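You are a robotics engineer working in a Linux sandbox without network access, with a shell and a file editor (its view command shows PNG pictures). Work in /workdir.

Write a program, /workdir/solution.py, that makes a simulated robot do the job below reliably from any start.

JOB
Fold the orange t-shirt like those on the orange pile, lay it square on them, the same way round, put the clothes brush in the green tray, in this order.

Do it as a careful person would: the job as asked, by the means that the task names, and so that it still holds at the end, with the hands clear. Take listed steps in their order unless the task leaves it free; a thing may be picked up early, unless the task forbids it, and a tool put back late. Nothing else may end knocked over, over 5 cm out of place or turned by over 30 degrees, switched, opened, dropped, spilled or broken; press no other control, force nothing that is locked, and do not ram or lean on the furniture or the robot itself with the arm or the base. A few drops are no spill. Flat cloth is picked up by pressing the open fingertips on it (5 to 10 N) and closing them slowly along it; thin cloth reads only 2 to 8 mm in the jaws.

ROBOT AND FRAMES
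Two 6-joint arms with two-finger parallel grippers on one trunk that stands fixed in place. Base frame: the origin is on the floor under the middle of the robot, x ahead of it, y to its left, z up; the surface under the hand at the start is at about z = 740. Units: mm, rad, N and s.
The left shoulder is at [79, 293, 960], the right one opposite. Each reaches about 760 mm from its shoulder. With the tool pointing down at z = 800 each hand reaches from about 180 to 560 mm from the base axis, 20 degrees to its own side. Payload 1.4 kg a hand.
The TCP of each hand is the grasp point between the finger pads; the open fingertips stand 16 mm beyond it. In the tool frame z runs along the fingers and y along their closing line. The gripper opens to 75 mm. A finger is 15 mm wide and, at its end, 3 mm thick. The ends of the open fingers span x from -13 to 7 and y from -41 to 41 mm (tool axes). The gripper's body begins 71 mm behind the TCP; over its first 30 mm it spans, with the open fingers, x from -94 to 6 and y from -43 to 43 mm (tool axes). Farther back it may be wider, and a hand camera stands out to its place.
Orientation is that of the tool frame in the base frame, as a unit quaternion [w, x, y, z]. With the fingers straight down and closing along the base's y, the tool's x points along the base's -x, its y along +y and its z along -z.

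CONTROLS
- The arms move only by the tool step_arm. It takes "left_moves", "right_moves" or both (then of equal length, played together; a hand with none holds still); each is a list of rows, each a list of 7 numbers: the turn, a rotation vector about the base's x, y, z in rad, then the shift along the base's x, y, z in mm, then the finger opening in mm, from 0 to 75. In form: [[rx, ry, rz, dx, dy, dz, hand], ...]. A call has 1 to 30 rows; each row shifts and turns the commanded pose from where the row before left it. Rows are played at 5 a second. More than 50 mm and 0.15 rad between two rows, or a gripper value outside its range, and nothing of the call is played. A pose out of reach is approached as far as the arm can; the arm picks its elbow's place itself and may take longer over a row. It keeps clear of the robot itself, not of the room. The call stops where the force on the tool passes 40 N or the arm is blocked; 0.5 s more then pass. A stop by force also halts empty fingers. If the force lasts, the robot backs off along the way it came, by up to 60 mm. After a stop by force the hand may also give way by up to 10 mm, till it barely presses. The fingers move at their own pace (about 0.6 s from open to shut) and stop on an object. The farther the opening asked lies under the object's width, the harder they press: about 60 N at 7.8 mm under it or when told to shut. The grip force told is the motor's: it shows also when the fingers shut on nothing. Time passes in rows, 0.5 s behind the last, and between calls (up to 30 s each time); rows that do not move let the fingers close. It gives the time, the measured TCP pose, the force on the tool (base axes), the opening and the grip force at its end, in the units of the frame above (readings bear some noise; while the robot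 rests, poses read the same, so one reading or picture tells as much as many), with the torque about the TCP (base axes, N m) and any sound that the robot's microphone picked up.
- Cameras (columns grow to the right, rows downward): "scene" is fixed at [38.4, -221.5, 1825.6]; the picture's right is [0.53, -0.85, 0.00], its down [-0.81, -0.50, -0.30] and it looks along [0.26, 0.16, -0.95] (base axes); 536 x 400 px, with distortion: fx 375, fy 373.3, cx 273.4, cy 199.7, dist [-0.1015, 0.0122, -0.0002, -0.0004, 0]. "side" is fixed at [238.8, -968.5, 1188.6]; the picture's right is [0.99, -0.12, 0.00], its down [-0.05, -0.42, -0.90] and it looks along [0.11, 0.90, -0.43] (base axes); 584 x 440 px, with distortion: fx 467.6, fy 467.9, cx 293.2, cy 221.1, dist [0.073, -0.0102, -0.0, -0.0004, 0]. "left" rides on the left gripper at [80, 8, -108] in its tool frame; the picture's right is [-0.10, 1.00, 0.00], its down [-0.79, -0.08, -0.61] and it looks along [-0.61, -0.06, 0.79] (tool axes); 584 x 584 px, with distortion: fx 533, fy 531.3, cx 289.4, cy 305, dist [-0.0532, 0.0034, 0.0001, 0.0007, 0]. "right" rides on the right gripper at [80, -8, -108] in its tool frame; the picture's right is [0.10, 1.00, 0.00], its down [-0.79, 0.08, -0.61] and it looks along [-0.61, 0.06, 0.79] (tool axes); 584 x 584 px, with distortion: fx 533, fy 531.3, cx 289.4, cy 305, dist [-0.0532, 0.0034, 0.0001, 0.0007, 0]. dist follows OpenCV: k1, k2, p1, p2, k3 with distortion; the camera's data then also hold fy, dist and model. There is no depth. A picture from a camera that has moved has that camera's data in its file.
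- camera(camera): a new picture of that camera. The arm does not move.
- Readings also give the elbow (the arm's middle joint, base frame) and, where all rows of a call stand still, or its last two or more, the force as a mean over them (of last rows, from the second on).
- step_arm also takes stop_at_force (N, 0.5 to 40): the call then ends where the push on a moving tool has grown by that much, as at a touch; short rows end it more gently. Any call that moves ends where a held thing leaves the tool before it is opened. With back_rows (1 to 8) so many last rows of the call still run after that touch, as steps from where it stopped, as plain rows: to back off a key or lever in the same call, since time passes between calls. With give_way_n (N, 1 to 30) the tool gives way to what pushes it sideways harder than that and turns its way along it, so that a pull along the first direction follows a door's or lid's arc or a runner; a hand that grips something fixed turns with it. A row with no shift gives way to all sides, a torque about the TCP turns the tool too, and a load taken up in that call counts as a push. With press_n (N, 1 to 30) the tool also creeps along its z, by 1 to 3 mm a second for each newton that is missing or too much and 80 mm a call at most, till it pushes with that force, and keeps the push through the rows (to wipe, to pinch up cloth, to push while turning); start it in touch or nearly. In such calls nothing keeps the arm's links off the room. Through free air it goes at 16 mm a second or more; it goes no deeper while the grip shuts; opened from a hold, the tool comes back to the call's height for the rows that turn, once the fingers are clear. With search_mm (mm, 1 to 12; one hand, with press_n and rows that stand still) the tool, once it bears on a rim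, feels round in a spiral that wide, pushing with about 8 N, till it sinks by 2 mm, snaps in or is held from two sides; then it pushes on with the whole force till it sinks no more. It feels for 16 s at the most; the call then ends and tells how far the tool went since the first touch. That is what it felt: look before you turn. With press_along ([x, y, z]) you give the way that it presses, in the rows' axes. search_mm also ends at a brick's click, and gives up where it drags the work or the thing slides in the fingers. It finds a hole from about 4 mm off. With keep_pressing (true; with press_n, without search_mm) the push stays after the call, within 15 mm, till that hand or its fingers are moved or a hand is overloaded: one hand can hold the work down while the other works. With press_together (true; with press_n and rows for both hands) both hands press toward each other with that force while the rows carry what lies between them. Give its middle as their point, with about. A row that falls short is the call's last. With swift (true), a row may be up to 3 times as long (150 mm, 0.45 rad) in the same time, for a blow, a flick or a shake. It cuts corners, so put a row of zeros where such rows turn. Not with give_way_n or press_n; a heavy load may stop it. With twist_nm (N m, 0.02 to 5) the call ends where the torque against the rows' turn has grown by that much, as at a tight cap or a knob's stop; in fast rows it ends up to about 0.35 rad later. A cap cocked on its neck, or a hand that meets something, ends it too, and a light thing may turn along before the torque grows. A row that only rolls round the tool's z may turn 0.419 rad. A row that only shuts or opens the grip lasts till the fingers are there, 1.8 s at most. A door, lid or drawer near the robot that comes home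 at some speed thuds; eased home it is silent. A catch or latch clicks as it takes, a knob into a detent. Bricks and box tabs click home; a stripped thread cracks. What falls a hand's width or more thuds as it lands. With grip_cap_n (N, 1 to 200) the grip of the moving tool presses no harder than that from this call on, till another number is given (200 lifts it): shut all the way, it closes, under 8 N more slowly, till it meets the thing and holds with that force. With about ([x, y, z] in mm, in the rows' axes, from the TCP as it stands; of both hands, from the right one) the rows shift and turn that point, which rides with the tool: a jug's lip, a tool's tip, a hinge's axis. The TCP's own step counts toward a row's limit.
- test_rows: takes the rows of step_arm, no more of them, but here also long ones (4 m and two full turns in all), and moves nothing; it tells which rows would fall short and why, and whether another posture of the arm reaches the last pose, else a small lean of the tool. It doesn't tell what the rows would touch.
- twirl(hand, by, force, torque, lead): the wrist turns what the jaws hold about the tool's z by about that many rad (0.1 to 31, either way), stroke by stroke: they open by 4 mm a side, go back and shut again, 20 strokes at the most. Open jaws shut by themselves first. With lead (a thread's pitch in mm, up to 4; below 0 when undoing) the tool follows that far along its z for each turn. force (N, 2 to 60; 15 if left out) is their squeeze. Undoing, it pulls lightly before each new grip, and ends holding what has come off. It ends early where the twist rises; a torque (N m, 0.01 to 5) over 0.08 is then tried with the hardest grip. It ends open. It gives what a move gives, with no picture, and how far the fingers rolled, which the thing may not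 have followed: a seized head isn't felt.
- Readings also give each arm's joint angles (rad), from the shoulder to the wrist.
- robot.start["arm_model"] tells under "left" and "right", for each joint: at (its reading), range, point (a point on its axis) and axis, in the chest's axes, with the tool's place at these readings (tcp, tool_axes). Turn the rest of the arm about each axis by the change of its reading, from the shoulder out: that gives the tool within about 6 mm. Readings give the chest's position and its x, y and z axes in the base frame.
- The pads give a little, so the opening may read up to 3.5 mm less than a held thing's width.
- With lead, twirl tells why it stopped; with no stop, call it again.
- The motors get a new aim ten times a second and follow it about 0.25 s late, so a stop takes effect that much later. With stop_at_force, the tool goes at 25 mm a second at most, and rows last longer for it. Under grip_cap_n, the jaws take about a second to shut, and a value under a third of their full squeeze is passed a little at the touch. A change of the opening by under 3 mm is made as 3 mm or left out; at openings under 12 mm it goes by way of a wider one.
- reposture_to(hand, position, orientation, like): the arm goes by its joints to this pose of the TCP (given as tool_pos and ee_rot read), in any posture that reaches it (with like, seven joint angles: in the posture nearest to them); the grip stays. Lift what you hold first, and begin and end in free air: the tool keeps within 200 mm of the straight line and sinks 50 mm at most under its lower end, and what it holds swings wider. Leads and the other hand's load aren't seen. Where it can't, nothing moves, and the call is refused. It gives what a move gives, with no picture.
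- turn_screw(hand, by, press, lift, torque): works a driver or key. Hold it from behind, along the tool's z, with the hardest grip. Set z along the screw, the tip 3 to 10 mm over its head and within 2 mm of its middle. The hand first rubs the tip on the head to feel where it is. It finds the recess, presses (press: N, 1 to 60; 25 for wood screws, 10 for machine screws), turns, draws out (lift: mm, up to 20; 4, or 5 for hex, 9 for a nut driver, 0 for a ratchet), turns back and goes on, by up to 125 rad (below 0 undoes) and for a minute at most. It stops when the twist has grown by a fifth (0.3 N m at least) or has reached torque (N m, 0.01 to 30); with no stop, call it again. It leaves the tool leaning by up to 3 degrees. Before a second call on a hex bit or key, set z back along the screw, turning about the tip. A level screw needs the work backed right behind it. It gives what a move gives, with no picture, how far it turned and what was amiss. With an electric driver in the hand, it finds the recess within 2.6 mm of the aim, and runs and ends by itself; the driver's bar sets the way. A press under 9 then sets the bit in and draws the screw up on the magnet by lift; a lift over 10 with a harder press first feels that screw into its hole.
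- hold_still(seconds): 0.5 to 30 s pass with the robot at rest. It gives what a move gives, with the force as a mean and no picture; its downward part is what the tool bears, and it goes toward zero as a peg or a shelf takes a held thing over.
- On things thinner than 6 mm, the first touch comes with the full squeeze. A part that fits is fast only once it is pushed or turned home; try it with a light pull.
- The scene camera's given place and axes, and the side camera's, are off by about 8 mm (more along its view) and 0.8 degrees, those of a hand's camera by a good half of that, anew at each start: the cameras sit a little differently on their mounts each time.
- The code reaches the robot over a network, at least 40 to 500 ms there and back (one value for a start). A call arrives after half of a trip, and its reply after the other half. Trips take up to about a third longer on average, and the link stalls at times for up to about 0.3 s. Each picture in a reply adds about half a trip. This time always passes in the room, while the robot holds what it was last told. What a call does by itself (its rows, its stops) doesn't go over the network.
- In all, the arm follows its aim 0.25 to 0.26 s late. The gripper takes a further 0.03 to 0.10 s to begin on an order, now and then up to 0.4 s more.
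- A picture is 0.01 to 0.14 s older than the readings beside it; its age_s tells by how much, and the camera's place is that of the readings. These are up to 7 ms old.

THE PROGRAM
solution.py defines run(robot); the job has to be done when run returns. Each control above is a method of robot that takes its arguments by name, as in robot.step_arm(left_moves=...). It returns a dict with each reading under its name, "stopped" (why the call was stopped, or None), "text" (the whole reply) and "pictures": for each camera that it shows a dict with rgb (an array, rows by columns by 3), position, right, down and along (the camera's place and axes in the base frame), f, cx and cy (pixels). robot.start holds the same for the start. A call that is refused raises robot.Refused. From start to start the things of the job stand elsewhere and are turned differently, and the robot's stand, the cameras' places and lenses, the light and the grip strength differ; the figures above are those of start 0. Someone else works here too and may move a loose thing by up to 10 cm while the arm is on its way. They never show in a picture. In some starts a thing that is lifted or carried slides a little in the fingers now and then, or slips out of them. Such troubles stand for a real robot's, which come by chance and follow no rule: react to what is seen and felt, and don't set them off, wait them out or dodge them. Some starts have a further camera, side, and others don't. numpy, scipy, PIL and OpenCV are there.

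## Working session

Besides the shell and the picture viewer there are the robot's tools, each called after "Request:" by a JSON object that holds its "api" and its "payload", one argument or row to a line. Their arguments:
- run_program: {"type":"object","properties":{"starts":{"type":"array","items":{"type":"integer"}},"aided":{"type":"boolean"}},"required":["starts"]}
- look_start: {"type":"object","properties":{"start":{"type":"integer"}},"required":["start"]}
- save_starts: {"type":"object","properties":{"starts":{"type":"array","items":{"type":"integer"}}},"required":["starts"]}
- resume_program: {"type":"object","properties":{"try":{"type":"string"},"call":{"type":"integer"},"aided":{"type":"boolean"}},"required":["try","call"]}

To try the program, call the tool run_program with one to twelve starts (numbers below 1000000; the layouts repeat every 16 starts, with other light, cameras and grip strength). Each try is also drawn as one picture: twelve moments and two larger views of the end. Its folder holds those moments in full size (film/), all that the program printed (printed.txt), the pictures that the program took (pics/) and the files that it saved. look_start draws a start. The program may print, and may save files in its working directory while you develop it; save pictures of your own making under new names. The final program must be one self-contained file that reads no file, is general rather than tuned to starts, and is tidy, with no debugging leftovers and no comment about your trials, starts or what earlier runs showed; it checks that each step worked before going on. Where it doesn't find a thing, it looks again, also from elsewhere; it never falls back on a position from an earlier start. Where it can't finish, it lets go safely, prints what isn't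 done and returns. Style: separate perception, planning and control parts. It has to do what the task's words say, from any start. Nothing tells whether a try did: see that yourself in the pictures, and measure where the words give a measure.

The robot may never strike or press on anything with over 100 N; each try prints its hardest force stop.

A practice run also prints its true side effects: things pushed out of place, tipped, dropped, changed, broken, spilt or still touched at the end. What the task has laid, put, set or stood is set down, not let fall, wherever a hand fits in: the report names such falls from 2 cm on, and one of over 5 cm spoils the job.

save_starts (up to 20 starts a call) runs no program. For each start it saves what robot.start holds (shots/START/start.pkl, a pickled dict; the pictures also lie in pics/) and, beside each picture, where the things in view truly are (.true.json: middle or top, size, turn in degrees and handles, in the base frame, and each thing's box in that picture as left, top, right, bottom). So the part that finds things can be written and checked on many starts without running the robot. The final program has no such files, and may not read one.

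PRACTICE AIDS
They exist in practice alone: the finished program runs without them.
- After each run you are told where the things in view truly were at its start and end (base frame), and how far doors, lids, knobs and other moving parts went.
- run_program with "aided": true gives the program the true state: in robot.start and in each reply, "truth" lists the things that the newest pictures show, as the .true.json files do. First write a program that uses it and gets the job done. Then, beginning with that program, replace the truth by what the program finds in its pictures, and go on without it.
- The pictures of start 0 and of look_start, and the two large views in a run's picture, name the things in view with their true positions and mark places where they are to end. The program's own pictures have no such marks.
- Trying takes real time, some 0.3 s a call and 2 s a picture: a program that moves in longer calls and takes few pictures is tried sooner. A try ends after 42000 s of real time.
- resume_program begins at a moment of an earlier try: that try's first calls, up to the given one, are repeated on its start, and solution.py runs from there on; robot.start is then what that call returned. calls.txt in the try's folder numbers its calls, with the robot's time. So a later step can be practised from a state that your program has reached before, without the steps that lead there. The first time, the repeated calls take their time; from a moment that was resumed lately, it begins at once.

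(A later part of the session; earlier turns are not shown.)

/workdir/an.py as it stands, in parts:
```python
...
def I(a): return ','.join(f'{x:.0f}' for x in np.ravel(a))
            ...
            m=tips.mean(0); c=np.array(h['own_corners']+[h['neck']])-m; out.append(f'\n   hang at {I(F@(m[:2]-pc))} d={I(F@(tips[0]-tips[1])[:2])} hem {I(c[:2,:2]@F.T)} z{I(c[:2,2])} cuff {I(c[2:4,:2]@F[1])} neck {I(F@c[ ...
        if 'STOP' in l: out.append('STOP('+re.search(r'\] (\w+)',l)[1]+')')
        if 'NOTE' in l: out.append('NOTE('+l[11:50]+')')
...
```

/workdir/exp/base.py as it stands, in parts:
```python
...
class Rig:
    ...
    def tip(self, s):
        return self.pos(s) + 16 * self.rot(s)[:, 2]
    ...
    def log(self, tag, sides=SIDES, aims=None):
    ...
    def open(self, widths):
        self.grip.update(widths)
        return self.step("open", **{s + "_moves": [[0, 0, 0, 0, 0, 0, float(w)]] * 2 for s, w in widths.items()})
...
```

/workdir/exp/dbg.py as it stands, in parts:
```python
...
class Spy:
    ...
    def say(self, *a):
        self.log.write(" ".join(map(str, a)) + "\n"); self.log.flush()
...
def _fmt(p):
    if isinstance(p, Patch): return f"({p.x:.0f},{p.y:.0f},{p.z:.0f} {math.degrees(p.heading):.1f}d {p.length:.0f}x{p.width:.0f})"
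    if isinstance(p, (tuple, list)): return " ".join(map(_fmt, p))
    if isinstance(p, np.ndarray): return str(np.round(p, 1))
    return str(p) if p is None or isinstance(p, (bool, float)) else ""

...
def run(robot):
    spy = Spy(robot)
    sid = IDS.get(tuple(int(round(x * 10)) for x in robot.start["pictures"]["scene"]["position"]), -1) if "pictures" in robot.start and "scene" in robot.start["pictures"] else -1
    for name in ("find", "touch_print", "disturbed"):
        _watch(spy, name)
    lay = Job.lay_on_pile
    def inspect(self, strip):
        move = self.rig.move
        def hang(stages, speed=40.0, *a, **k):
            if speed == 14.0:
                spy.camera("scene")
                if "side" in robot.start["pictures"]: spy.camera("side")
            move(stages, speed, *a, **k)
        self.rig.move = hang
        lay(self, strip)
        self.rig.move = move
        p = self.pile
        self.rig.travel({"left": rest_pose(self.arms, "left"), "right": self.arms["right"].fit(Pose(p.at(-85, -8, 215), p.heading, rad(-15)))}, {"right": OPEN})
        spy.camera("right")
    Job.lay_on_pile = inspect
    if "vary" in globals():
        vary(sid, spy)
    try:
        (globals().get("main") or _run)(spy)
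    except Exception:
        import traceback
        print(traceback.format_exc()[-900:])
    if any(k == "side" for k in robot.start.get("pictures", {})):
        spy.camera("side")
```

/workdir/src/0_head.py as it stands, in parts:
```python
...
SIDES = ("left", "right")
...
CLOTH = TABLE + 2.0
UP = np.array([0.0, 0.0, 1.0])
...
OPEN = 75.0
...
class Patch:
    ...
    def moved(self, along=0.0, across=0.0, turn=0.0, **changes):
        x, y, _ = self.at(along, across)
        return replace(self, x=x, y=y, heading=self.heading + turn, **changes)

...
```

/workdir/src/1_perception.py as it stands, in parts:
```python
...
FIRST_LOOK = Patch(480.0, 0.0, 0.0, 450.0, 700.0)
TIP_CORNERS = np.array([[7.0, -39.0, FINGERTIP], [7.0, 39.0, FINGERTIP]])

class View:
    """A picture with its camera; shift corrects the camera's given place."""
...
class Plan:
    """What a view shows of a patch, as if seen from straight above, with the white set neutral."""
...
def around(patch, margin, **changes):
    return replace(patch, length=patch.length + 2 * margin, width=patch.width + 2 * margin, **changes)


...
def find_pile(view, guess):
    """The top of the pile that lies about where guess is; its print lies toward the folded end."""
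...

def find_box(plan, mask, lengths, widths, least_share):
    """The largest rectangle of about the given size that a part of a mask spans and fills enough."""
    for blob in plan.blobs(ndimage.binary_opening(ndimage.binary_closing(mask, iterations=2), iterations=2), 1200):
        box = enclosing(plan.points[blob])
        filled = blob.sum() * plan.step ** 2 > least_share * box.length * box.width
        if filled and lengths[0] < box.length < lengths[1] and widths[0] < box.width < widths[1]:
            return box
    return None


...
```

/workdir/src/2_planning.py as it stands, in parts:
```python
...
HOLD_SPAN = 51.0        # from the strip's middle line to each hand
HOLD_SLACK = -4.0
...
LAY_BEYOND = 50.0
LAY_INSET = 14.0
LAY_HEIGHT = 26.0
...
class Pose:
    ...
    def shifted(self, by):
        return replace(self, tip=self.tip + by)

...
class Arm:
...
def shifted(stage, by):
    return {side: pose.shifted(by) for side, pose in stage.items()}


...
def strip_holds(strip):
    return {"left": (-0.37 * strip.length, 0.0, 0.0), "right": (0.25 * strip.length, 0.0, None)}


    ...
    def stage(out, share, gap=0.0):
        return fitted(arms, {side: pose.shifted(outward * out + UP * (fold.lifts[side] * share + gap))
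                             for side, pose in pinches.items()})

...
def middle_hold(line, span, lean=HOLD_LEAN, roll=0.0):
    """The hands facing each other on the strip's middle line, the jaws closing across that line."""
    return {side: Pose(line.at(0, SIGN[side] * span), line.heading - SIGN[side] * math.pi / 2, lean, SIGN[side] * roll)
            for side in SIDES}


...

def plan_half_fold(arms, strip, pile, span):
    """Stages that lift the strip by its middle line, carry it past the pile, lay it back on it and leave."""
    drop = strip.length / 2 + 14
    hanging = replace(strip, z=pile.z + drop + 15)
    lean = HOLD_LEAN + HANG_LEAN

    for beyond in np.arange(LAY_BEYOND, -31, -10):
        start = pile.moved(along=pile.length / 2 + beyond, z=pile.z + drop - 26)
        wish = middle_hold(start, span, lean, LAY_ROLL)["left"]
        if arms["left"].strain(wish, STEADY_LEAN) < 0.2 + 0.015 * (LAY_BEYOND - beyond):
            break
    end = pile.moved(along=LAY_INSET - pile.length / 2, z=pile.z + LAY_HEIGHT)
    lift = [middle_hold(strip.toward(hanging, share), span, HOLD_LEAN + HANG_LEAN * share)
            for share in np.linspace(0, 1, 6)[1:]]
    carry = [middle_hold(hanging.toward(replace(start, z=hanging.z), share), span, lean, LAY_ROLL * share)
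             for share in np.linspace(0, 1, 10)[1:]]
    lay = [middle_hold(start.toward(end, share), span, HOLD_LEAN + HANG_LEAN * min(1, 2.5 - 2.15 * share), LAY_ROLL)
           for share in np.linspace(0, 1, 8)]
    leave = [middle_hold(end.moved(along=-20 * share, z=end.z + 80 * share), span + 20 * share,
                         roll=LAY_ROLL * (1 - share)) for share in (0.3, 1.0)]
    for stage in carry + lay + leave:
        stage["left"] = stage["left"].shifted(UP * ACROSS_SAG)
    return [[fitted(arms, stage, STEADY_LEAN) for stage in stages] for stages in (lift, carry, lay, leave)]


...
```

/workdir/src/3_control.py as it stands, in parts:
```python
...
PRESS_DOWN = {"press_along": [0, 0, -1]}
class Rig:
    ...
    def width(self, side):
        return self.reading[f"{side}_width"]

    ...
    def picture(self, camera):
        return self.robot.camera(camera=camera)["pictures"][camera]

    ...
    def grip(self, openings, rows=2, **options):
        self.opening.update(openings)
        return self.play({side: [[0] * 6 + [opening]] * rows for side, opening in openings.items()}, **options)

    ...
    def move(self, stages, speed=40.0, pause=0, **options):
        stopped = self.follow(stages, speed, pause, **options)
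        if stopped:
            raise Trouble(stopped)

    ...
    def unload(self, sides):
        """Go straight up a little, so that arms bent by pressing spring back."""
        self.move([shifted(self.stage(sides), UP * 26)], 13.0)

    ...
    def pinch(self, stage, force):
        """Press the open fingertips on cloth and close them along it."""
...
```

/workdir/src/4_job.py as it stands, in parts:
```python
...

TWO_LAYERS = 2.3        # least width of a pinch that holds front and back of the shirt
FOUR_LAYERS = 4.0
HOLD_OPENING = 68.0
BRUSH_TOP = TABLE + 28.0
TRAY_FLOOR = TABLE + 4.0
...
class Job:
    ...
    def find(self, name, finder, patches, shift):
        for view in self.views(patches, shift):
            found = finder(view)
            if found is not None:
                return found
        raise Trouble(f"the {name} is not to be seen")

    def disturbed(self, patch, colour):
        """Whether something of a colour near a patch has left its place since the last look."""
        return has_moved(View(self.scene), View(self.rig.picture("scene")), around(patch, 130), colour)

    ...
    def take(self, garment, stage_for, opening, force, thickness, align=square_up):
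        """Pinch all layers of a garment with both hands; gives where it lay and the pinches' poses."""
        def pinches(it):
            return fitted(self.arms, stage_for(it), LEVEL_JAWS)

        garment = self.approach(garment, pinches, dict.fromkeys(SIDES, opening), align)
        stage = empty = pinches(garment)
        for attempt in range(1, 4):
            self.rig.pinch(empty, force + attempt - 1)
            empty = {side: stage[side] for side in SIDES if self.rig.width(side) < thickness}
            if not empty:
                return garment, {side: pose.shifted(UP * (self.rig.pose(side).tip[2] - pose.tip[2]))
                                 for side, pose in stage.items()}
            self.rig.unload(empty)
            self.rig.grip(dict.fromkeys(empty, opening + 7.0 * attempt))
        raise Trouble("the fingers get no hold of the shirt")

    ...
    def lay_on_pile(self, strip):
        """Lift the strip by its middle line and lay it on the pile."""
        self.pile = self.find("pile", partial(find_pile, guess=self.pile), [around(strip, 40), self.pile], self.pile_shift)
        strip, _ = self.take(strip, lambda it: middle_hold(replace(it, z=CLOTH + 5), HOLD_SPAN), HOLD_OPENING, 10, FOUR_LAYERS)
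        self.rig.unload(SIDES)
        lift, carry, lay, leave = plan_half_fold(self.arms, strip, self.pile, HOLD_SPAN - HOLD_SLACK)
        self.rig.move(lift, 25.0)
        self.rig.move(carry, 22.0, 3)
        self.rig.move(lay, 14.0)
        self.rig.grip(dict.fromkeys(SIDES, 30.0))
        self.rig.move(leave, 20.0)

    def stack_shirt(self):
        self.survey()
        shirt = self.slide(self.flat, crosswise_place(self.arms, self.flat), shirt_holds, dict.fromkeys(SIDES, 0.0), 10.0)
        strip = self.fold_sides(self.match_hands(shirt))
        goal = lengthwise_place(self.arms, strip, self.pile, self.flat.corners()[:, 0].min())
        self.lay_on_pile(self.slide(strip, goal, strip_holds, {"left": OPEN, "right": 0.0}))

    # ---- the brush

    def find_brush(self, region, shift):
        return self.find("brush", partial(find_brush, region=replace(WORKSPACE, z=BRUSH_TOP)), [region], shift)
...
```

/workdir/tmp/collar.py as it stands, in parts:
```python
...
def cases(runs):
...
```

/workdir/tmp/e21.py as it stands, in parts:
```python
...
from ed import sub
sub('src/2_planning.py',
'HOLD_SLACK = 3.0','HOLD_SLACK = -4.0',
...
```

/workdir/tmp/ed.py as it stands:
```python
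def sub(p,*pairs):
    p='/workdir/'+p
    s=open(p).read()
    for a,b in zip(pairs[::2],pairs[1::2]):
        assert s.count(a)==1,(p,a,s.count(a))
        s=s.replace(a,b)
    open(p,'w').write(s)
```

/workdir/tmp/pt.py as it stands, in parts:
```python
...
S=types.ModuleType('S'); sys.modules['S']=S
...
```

```bash
cd /workdir && cat v3.py; cat tmp/cyc.py; cat tmp/t_plan.py
```

```text
"""v3.py RUN [ONLY]: one row per start: every find_garment picture top-down, then the pile at the end (scene, side)"""
import sys,glob,re,os,ast,numpy as np,cv2
from view import load,proj,top,dirs,pictures
from tools_montage import montage
sys.path.insert(0,'tmp'); from lay import layout
S=int(os.environ.get('S',200)); N=int(os.environ.get('N',4)); K=int(os.environ.get('K',1))
def crop(f,c,half,size):
    p=load(f); uv=proj(p,np.array(c,float)); d=(np.array(c)-p['position'])@p['along']; r=half*p['f']/d
    M=np.array([[size/2/r,0,size/2-uv[0]*size/2/r],[0,size/2/r,size/2-uv[1]*size/2/r]])
    return cv2.warpAffine(p['rgb'],M,(size,size),flags=cv2.INTER_CUBIC)
ims=[];lab=[]; black=np.zeros((S,S,3),np.uint8)
for d in dirs(sys.argv[1]):
    n=int(d.split('start')[-1])
    if sys.argv[2:] and str(n) not in sys.argv[2].split(','): continue
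    L=layout(n%16); pl=L['folded orange t-shirt']; pc=np.array(pl['centre']); sc=np.array(L['orange shop t-shirt']['centre'])
    P=pictures(d)
    ks=[(k,f) for k,c,w,f in P if c=='scene' and 'find_garment' in w]
    ks=ks[-N:] if os.environ.get('LAST') else ks[:N]
    for k,f in ks:
        ims.append(top(f,(sc[0]+280,sc[0]-260),(sc[1]+260,sc[1]-280),540/S)[:S,:S]); lab.append(f'{n} {k}')
    for _ in range(N-len(ks)): ims.append(black); lab.append('')
    for cam in ('right','side'):
        k=[f for k,c,w,f in P if c==cam and (w=='' or w.startswith('inspect'))]
        if not k: ims.append(black); lab.append(''); continue
        f=k[-1]
        ims.append(crop(f,pc+[0,0,15],150,S) if cam=='side' else top(f,(pc[0]+160,pc[0]-160),(pc[1]+160,pc[1]-160),320/S,z=795)[:S,:S]); lab.append(f'{n}')
montage(ims,'tmp/a.png',(N+2)*K,1,lab)
import sys,re,ast,os; sys.path.insert(0,'.'); sys.path.insert(0,'tmp')
import numpy as np,cv2
from view import *
from lay import layout
S=int(os.environ.get('S',150))
def I(a): return ','.join(f'{x:.0f}' for x in np.ravel(a))
ims=[];lab=[]
for d in dirs(sys.argv[1]):
    n=int(d.split('start')[-1]); pl=layout(n%16)['folded orange t-shirt']; pc=np.array(pl['centre'][:2]); th=np.radians(pl['yaw']+90); F=np.array([[np.cos(th),np.sin(th)],[-np.sin(th),np.cos(th)]])
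    L=open(d+'/log.txt').read().split('\n'); P={k:f for k,c,w,f in pictures(d)}
    print('==',n,re.findall(r'w=([\d.]+)',[l for l in L if re.match(r'\[\d+\] pinch',l)][-1]))
    for i,l in enumerate(L):
        if l.startswith('CYCLE') and 'pinched' not in l and L[i+2].startswith('{'):
            t=ast.literal_eval(L[i+2]); k=int(re.match(r'\[(\d+)',L[i+1])[1])
            tips=np.array([list(map(float,x.split())) for x in re.findall(r'\| [lr]\d+ \[([-\d ]+)\]',next(x for x in L[i::-1] if ' t=' in x))])
            c=(np.array(t['own_corners']+[t['neck']])[:,:2]-pc)@F.T
            if 'hang' in l: h=f"hang neck {c[4,1]:.0f} hem {I(c[:2,1])}"
            else:
                cs=(np.array(t['corners'])[:,:2]-pc)@F.T; cs=cs[np.argsort(np.arctan2(cs[:,1],cs[:,0]))]
                print(f'  {l[6:]:12s} {h if "laid" in l else "":26s} neck {I(c[4])} hem {I(c[:2])} cuff {I(c[2:4,1])} corners {" ".join(I(x) for x in cs)} top {t["top_z"]:.0f} o{t["lies_open"]}')
                ims.append(top(P[k],(pc[0]+170,pc[0]-170),(pc[1]+170,pc[1]-170),340/S,z=795)[:S,:S]); lab.append(f'{n} {l[6:]}')
    f=[f for k,c,w,f in pictures(d) if c=='right'][-1]
    ims.append(top(f,(pc[0]+170,pc[0]-170),(pc[1]+170,pc[1]-170),340/S,z=795)[:S,:S]); lab.append('')
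montage(ims,"tmp/a.png",int(os.environ.get("C",7)),1,lab)
from pt import *
sys.path.insert(0,'exp')
import base
np.set_printoptions(suppress=True,precision=0,linewidth=200)
def truth_patches(i):
    L=layout(i); t=L['orange shop t-shirt']; c=np.array(t['own_corners']); n=np.array(t['neck']); hem=(c[0]+c[1])/2
    h=np.arctan2(*(n-hem)[[1,0]]); m=hem+S.direction(h)*190.5
    shirt=S.Patch(m[0],m[1],h,381,296)
    p=L['folded orange t-shirt']; pile=S.Patch(*p['centre'][:2],np.radians(p['yaw']+90),199,180,781)
    b=L['clothes brush']; brush=S.Patch(*b['centre'][:2],np.radians(b['yaw']+90),120,38,740)
    b=L['green tray']; tray=S.Patch(*b['centre'][:2],np.radians(b['yaw']+90),170,84,744)
    return shirt,pile,brush,tray
def worst(arms,stages):
    m=1e9
    for st in S.in_steps(stages,40):
        o=None
        for s,p in st.items():
            m=min(m,arms[s].margins(p,o).min()); o=p
    return round(m)
def att(st): return ' '.join(str(np.degrees(p.attitude).round().astype(int)) for p in st.values())
if __name__=='__main__':
  for i in map(int,sys.argv[1:]):
    st=pickle.load(open(f'shots/{i}/start.pkl','rb'))
    arms={s:S.Arm(st['arm_model'][s],np.array(st['chest position'])) for s in S.SIDES}
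    shirt,pile,brush,tray=truth_patches(i)
    t0=time.time()
    cw=S.crosswise_place(arms,shirt)
    sl=S.plan_slide(arms,shirt,cw,S.shirt_holds(shirt),10)
    print(i,fmt(shirt),'cw',fmt(cw),'slide',worst(arms,sl),att(sl[0]),att(sl[-1]))
    cur=cw
    for k,sg in enumerate((-1,1)):
        pin=S.fitted(arms,S.fold_pinches(cur,S.SIDE_FOLDS[k].line*shirt.width),S.LEVEL_JAWS)
        lift,lay=S.plan_side_fold(arms,pin,sg*cur.across,S.SIDE_FOLDS[k])
        print('   fold',att(pin),'top',att(lift[-1]),'end',att(lay[-1]),worst(arms,lift+lay))
        cur=cur.moved(across=sg*S.SIDE_FOLDS[k].overrun)
    strip=S.replace(cur,width=150)
    lw=S.lengthwise_place(arms,strip,pile,shirt.x-shirt.length/2)
    sl=S.plan_slide(arms,strip,lw,S.strip_holds(strip))
    hold=S.fitted(arms,S.middle_hold(lw,S.HOLD_SPAN),S.LEVEL_JAWS)
    print('   lw',fmt(lw),worst(arms,sl),att(sl[0]),att(sl[-1]),'hold',att(hold))
    lift,carry,lay,leave=S.plan_half_fold(arms,lw,pile,S.HOLD_SPAN-3)
    print('   half',[worst(arms,x) for x in (lift,carry,lay,leave)],'beyond',round(pile.local((lay[0]['left'].tip+lay[0]['right'].tip)/2)[0]),att(lift[-1]),att(lay[0]),att(lay[-1]),'cpu',round(time.time()-t0,1))
```

```bash
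cd /workdir && grep -n "def find_collar" src/*.py; grep -n "FOUR_LAYERS\|HOLD_OPENING" src/*.py; grep -c "disturbed.*True" runs/0{17,19,20,21}_*/log.txt | grep -v ":0"; grep -n "pinch\|find shirt" runs/019_start3/log.txt | cut -c1-220
```

```text
src/4_job.py:4:FOUR_LAYERS = 4.0
src/4_job.py:5:HOLD_OPENING = 68.0
src/4_job.py:146:        strip, _ = self.take(strip, lambda it: middle_hold(replace(it, z=CLOTH + 5), HOLD_SPAN), HOLD_OPENING, 10, FOUR_LAYERS)
6:   > find shirt with its pile (546,183,742 -177.5d 394x300) (468,-181,742 0.0d 200x188)
11:   > find shirt with its pile (546,183,742 -177.5d 394x300) (468,-181,742 0.0d 200x188)
35:   > find shirt (531,205,742 -94.2d 385x301)
57:[35] pinch<take<fold_under<fold_sides<stack_shirt t=77.7 cpu=0.1 | l1 [495 375 747] [-94   0   0] F=[0 0 1] w=44.9 | r1 [461  34 748] [86 10  0] F=[-7 -6  2] w=44.9
58:[36] pinch<take<fold_under<fold_sides<stack_shirt t=86.4 cpu=0.0 | l13 [492 378 736] [-95  -1  -2] F=[-3 -1 10] w=4.2 | r13 [470  34 745] [86 10 -2] F=[ 1  0 11] w=3.6
68:   > find shirt (478,205,742 -98.7d 385x301)
74:[46] pinch<take<fold_under<fold_sides<stack_shirt t=109.8 cpu=0.1 | l1 [590 362 749] [-99  -3   1] F=[-9 -1  1] w=44.9 | r1 [531  26 751] [81 26  0] F=[-8 -5  6] w=44.5
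75:[47] pinch<take<fold_under<fold_sides<stack_shirt t=116.7 cpu=0.0 | l13 [597 366 735] [-99  -5   2] F=[-2 -2 12] w=0.0 | r13 [526  29 750] [81 27  1] F=[ 2  2 11] w=2.9
78:[50] pinch<take<fold_under<fold_sides<stack_shirt t=120.3 cpu=0.0 | l1 [592 363 749] [-99  -3   0] F=[-9 -1  2] w=52.5
79:[51] pinch<take<fold_under<fold_sides<stack_shirt t=129.6 cpu=0.0 | l15 [588 367 736] [-99  -4  -1] F=[ 0 -2 13] w=1.9
82:[54] pinch<take<fold_under<fold_sides<stack_shirt t=133.1 cpu=0.0 | l1 [591 364 750] [-99  -3   0] F=[-3  0  1] w=59.4
83:[55] pinch<take<fold_under<fold_sides<stack_shirt t=143.2 cpu=0.0 | l16 [589 368 735] [-99  -5  -1] F=[-1 -1 14] w=3.8
93:   > find shirt (506,209,742 -98.8d 396x182)
108:   > find shirt (542,157,742 -28.6d 376x192)
118:[75] hang<pinch<take<lay_on_pile<inspect<stack_sh t=190.8 cpu=0.1 | l1 [571 206 752] [-120   11    0] F=[-3  1  2] w=68.0 | r1 [516 113 759] [62 42  0] F=[-6 -5  7] w=67.6
119:[76] pinch<take<lay_on_pile<inspect<stack_shirt t=201.7 cpu=0.0 | l18 [569 210 739] [-120   11   -1] F=[ 2  0 12] w=5.0 | r18 [523 125 756] [63 45  0] F=[-7 -5 13] w=4.6
```

```bash
cd /workdir && cat > tmp/e1.py <<'EOF'
from ed import sub
sub('src/1_perception.py',
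'''def find_box(plan,''','''def seams(view, patch):
    """The fine shading of the orange cloth in a patch, in steps of SEAM_STEP."""
    plan = Plan(view, patch, SEAM_STEP)
    cloth = (plan.warmth > 0.33) & (plan.hue < 0.43) & (plan.red > 0.2)
    cloth = ndimage.binary_erosion(cloth, iterations=2).astype(np.float32)
    shade = np.log(np.maximum(plan.red, 0.05)).astype(np.float32)
    fine, coarse = (cv2.GaussianBlur(shade * cloth, (0, 0), blur) / (cv2.GaussianBlur(cloth, (0, 0), blur) + 1e-4)
                    for blur in (1.0, 4.0))
    return np.clip(fine - coarse, -0.08, 0.08) * cloth


def collar_offset(bare, covered, pile):
    """How far the collar of a shirt laid on the pile lies from that of the pile's top (along, across)."""
    reach = 36
    search = around(pile.moved(along=pile.length / 2 - 38, length=42.0, width=108.0), reach * SEAM_STEP)
    collar = seams(bare, search)[reach:-reach, reach:-reach]
    laid = seams(covered, replace(search, z=pile.z + PACKET))[:-reach // 2]
    best = (0.4, None)
    for degrees in range(-15, 16, 5):
        turn = cv2.getRotationMatrix2D(((collar.shape[1] - 1) / 2, 0.8 * collar.shape[0]), degrees, 1.0)
        scores = cv2.matchTemplate(laid, cv2.warpAffine(collar, turn, collar.shape[::-1]), cv2.TM_CCOEFF_NORMED)
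        if scores.max() > best[0]:
            best = (scores.max(), (np.array(np.unravel_index(scores.argmax(), scores.shape)) - reach) * SEAM_STEP)
    return best[1]


def find_box(plan,''',
'''TIP_CORNERS =''','''SEAM_STEP = 1.5
PACKET = 14.0       # thickness of a folded shirt at its collar
TIP_CORNERS =''')
sub('src/2_planning.py',
'LAY_INSET = 14.0','LAY_INSET = 22.0\nLAY_LEFT = 12.0',
'(-0.37 * strip.length, 0.0, 0.0)','(-0.37 * strip.length, 14.0, 0.0)',
'def plan_half_fold(arms, strip, pile, span):\n    """Stages that lift the strip by its middle line, carry it past the pile, lay it back on it and leave."""\n',
'''def plan_half_fold(arms, strip, pile, aim):
    """Stages that lift the strip by its middle line, carry it past the pile, lay it back on it and leave.

    aim moves the collar, along and across the pile.
    """
    span = HOLD_SPAN - HOLD_SLACK
''',
'pile.moved(along=pile.length / 2 + beyond, z=pile.z + drop - 26)','pile.moved(pile.length / 2 + beyond, LAY_LEFT + aim[1], z=pile.z + drop - 26)',
'pile.moved(along=LAY_INSET - pile.length / 2, z=','pile.moved(along=LAY_INSET + aim[0] - pile.length / 2, z=')
sub('src/4_job.py',
'FOUR_LAYERS = 4.0\nHOLD_OPENING = 68.0','FOUR_LAYERS = 5.7',
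'''        self.pile = self.find("pile", partial(find_pile, guess=self.pile), [around(strip, 40), self.pile], self.pile_shift)
        strip, _ = self.take(strip, lambda it: middle_hold(replace(it, z=CLOTH + 5), HOLD_SPAN), HOLD_OPENING, 10, FOUR_LAYERS)
        self.rig.unload(SIDES)
        lift, carry, lay, leave = plan_half_fold(self.arms, strip, self.pile, HOLD_SPAN - HOLD_SLACK)
        self.rig.move(lift, 25.0)
        self.rig.move(carry, 22.0, 3)
        self.rig.move(lay, 14.0)
''','''        self.pile = self.find("pile", partial(find_pile, guess=self.pile), [around(strip, 40), self.pile], self.pile_shift)
        strip, _ = self.take(strip, lambda it: middle_hold(replace(it, z=CLOTH + 5), HOLD_SPAN), OPEN, 15, FOUR_LAYERS)
        bare = View(self.scene, self.pile_shift)
        self.pile = find_pile(bare, self.pile) or self.pile
        self.rig.unload(SIDES)
        aim = np.zeros(2)
        lift, carry, lay, leave = plan_half_fold(self.arms, strip, self.pile, aim)
        self.rig.move(lift, 25.0)
        self.rig.move(carry, 22.0, 3)
        self.rig.move(lay, 14.0)
        for _ in range(3):
            offset = collar_offset(bare, View(self.rig.picture("scene"), self.pile_shift), self.pile)
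            if offset is None or (abs(offset - COLLAR_PLACE) < [10, 7]).all():
                break
            aim = np.clip(aim + COLLAR_PLACE - offset, [-20, -50], [20, 50])
            back = [shifted(stage, UP * 25) for stage in lay[::-1]]
            _, carry, lay, leave = plan_half_fold(self.arms, strip, self.pile, aim)
            self.rig.move(back + carry[-1:], 25.0, 3)
            self.rig.move(lay, 14.0)
''',
'BRUSH_TOP =','COLLAR_PLACE = np.array([-4.0, -1.0])\nBRUSH_TOP =',
'''        for attempt in range(1, 4):
            self.rig.pinch(empty, force + attempt - 1)
            empty = {side: stage[side] for side in SIDES if self.rig.width(side) < thickness}
            if not empty:
                return garment, {side: pose.shifted(UP * (self.rig.pose(side).tip[2] - pose.tip[2]))
                                 for side, pose in stage.items()}
            self.rig.unload(empty)
            self.rig.grip(dict.fromkeys(empty, opening + 7.0 * attempt))
        raise''','''        for attempt, share in enumerate((1.0, 0.85, 0.7, 0.7)):
            self.rig.pinch(empty, force + attempt)
            empty = [side for side in SIDES if self.rig.width(side) < share * thickness]
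            if not empty:
                return garment, {side: pose.shifted(UP * (self.rig.pose(side).tip[2] - pose.tip[2]))
                                 for side, pose in stage.items()}
            self.rig.grip(dict.fromkeys(empty, min(OPEN, opening + 7.0 * (attempt + 1))), 6, press_n=6, **PRESS_DOWN)
            self.rig.unload(empty)
            for side in empty:
                stage[side] = stage[side].shifted(0.04 * (garment.centre - stage[side].tip) @ garment.along * garment.along)
            empty = {side: stage[side] for side in empty}
        raise''',
'TWO_LAYERS = 2.3 ','TWO_LAYERS = 2.6 ')
EOF
cd tmp && python3 e1.py && cd .. && python3 - <<'EOF'
import re
s=open('/workdir/exp/dbg.py').read()
s=s.replace('''    lay = Job.lay_on_pile
''','''    global collar_offset
    offset_of = collar_offset
    def collar_offset(*a):
        out = offset_of(*a); spy.say("   > collar", _fmt(out)); return out
    lay = Job.lay_on_pile
''')
s=s.replace('''            if speed == 14.0:
''','''            if speed == 14.0 and not hung:
                hung.append(1)
''').replace("        move = self.rig.move\n","        move = self.rig.move; hung = []\n")
open('/workdir/exp/dbg.py','w').write(s)
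s=open('/workdir/an.py').read()
s=s.replace("        if 'STOP' in l:","""        if l.startswith('   > collar'): out.append('\\n   collar '+l[12:]+(f' true {I(F@(np.array(t["neck"][:2])-pc))} o{t["lies_open"]}' if t else ''))
        if 'STOP' in l:""")
open('/workdir/an.py','w').write(s)
EOF
sed -i 's/S.plan_half_fold(arms,lw,pile,S.HOLD_SPAN-3)/S.plan_half_fold(arms,lw,pile,np.zeros(2))/' tmp/t_plan.py
python3 tmp/t_plan.py 3 4 6 8 | grep -v fold
cat > tmp/c2.py <<'EOF'
from collar import *
E=[]
for name,before,now,pile,neck,cs,nz in cases(sys.argv[1:]):
    o=S.collar_offset(before,now,pile); E.append(o-(neck-[85,0]) if o is not None else [99,99])
print(np.round(E).astype(int).T)
EOF
python3 tmp/c2.py 020 021
```

```text
3 (577,185,-178.1d,381x296) cw (532,170,-90.0d,381x296) slide 8 [-38  37   8] [-9 15  3] [50 10  0] [ 77  41 -15]
   lw (532,80,-10.0d,381x150) 8 [-90  10   0] [-6 24  5] [-10  10   0] [ 73  42 -18] hold [-100   34    0] [80 34  0]
   half [8, 8, 8, 61] beyond 149 [-96  58  12] [80 59  0] [-84  60  32] [ 91  58 -32] [-86  43  18] [ 94  43 -18] cpu 1.3
4 (577,-15,-178.1d,381x296) cw (532,-30,-90.0d,381x296) slide 8 [-59  42  17] [-29  10   0] [28 10  0] [58 24 -5]
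   lw (532,-30,0.0d,381x150) 8 [-90  10   0] [-24  10   0] [ 0 10  0] [65 35 -8] hold [-90  34   0] [90 34  0]
   half [8, 7, 8, 8] beyond 100 [-90  59   0] [90 59  0] [-75  77  65] [ 81  49 -25] [-86  46  27] [82 34  6] cpu 1.7
6 (577,85,-178.1d,381x296) cw (532,70,-90.0d,381x296) slide 8 [-49  40  10] [-19  10   0] [39 10  0] [69 31 -9]
   lw (532,70,-10.0d,381x150) 8 [-90  10   0] [-10  11   0] [-10  10   0] [ 69  42 -14] hold [-100   34    0] [80 34  0]
   half [8, 7, 8, 8] beyond 130 [-97  59  13] [80 59  0] [-79  69  65] [ 80  58 -26] [-98  43  18] [ 82  43 -18] cpu 1.3
8 (427,35,-178.1d,381x296) cw (457,20,-90.0d,381x296) slide 7 [-58  10   0] [-18   0  -1] [30 10  0] [70 11  0]
   lw (402,20,-20.0d,381x150) 7 [-90  10   0] [-4 10  0] [-20  -8  -2] [66 10  0] hold [-110   34    0] [70 34  0]
   half [8, 8, 8, 7] beyond 149 [-109   59    5] [70 59  0] [-92  61  27] [ 78  53 -11] [-93  43  18] [78 33 10] cpu 0.5
[[  2   1  -1  -1   3  -2  -1   0   0  -2  -5  -5  -5  -4  -4  -4  -4  -5
   -4  -7  -4  -6  -5  -5  -6  -5  -6  -4  -7  -2  -1  -1   2   0  -3   6
    5   4  -9 -13  -8  -7  -7  -9  -8  -1  -4  -3  -3  -3  -9  -3  -4   1
   -2  -8]
 [ -3   4   3  -1  14  -2   1   1   0  -1   0   1  -2  -7  -2  -5  -7  -9
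   -9  -1  -2  -1   0  -2  -2  -2  -4  -5  -2  -7   0  -6 -10  -6  -1  -5
   -5  -8  11   9  -2  -1  -4  -1  -3   1   0   4  -4   4   0  -4  -3 -11
  -11   3]]
```

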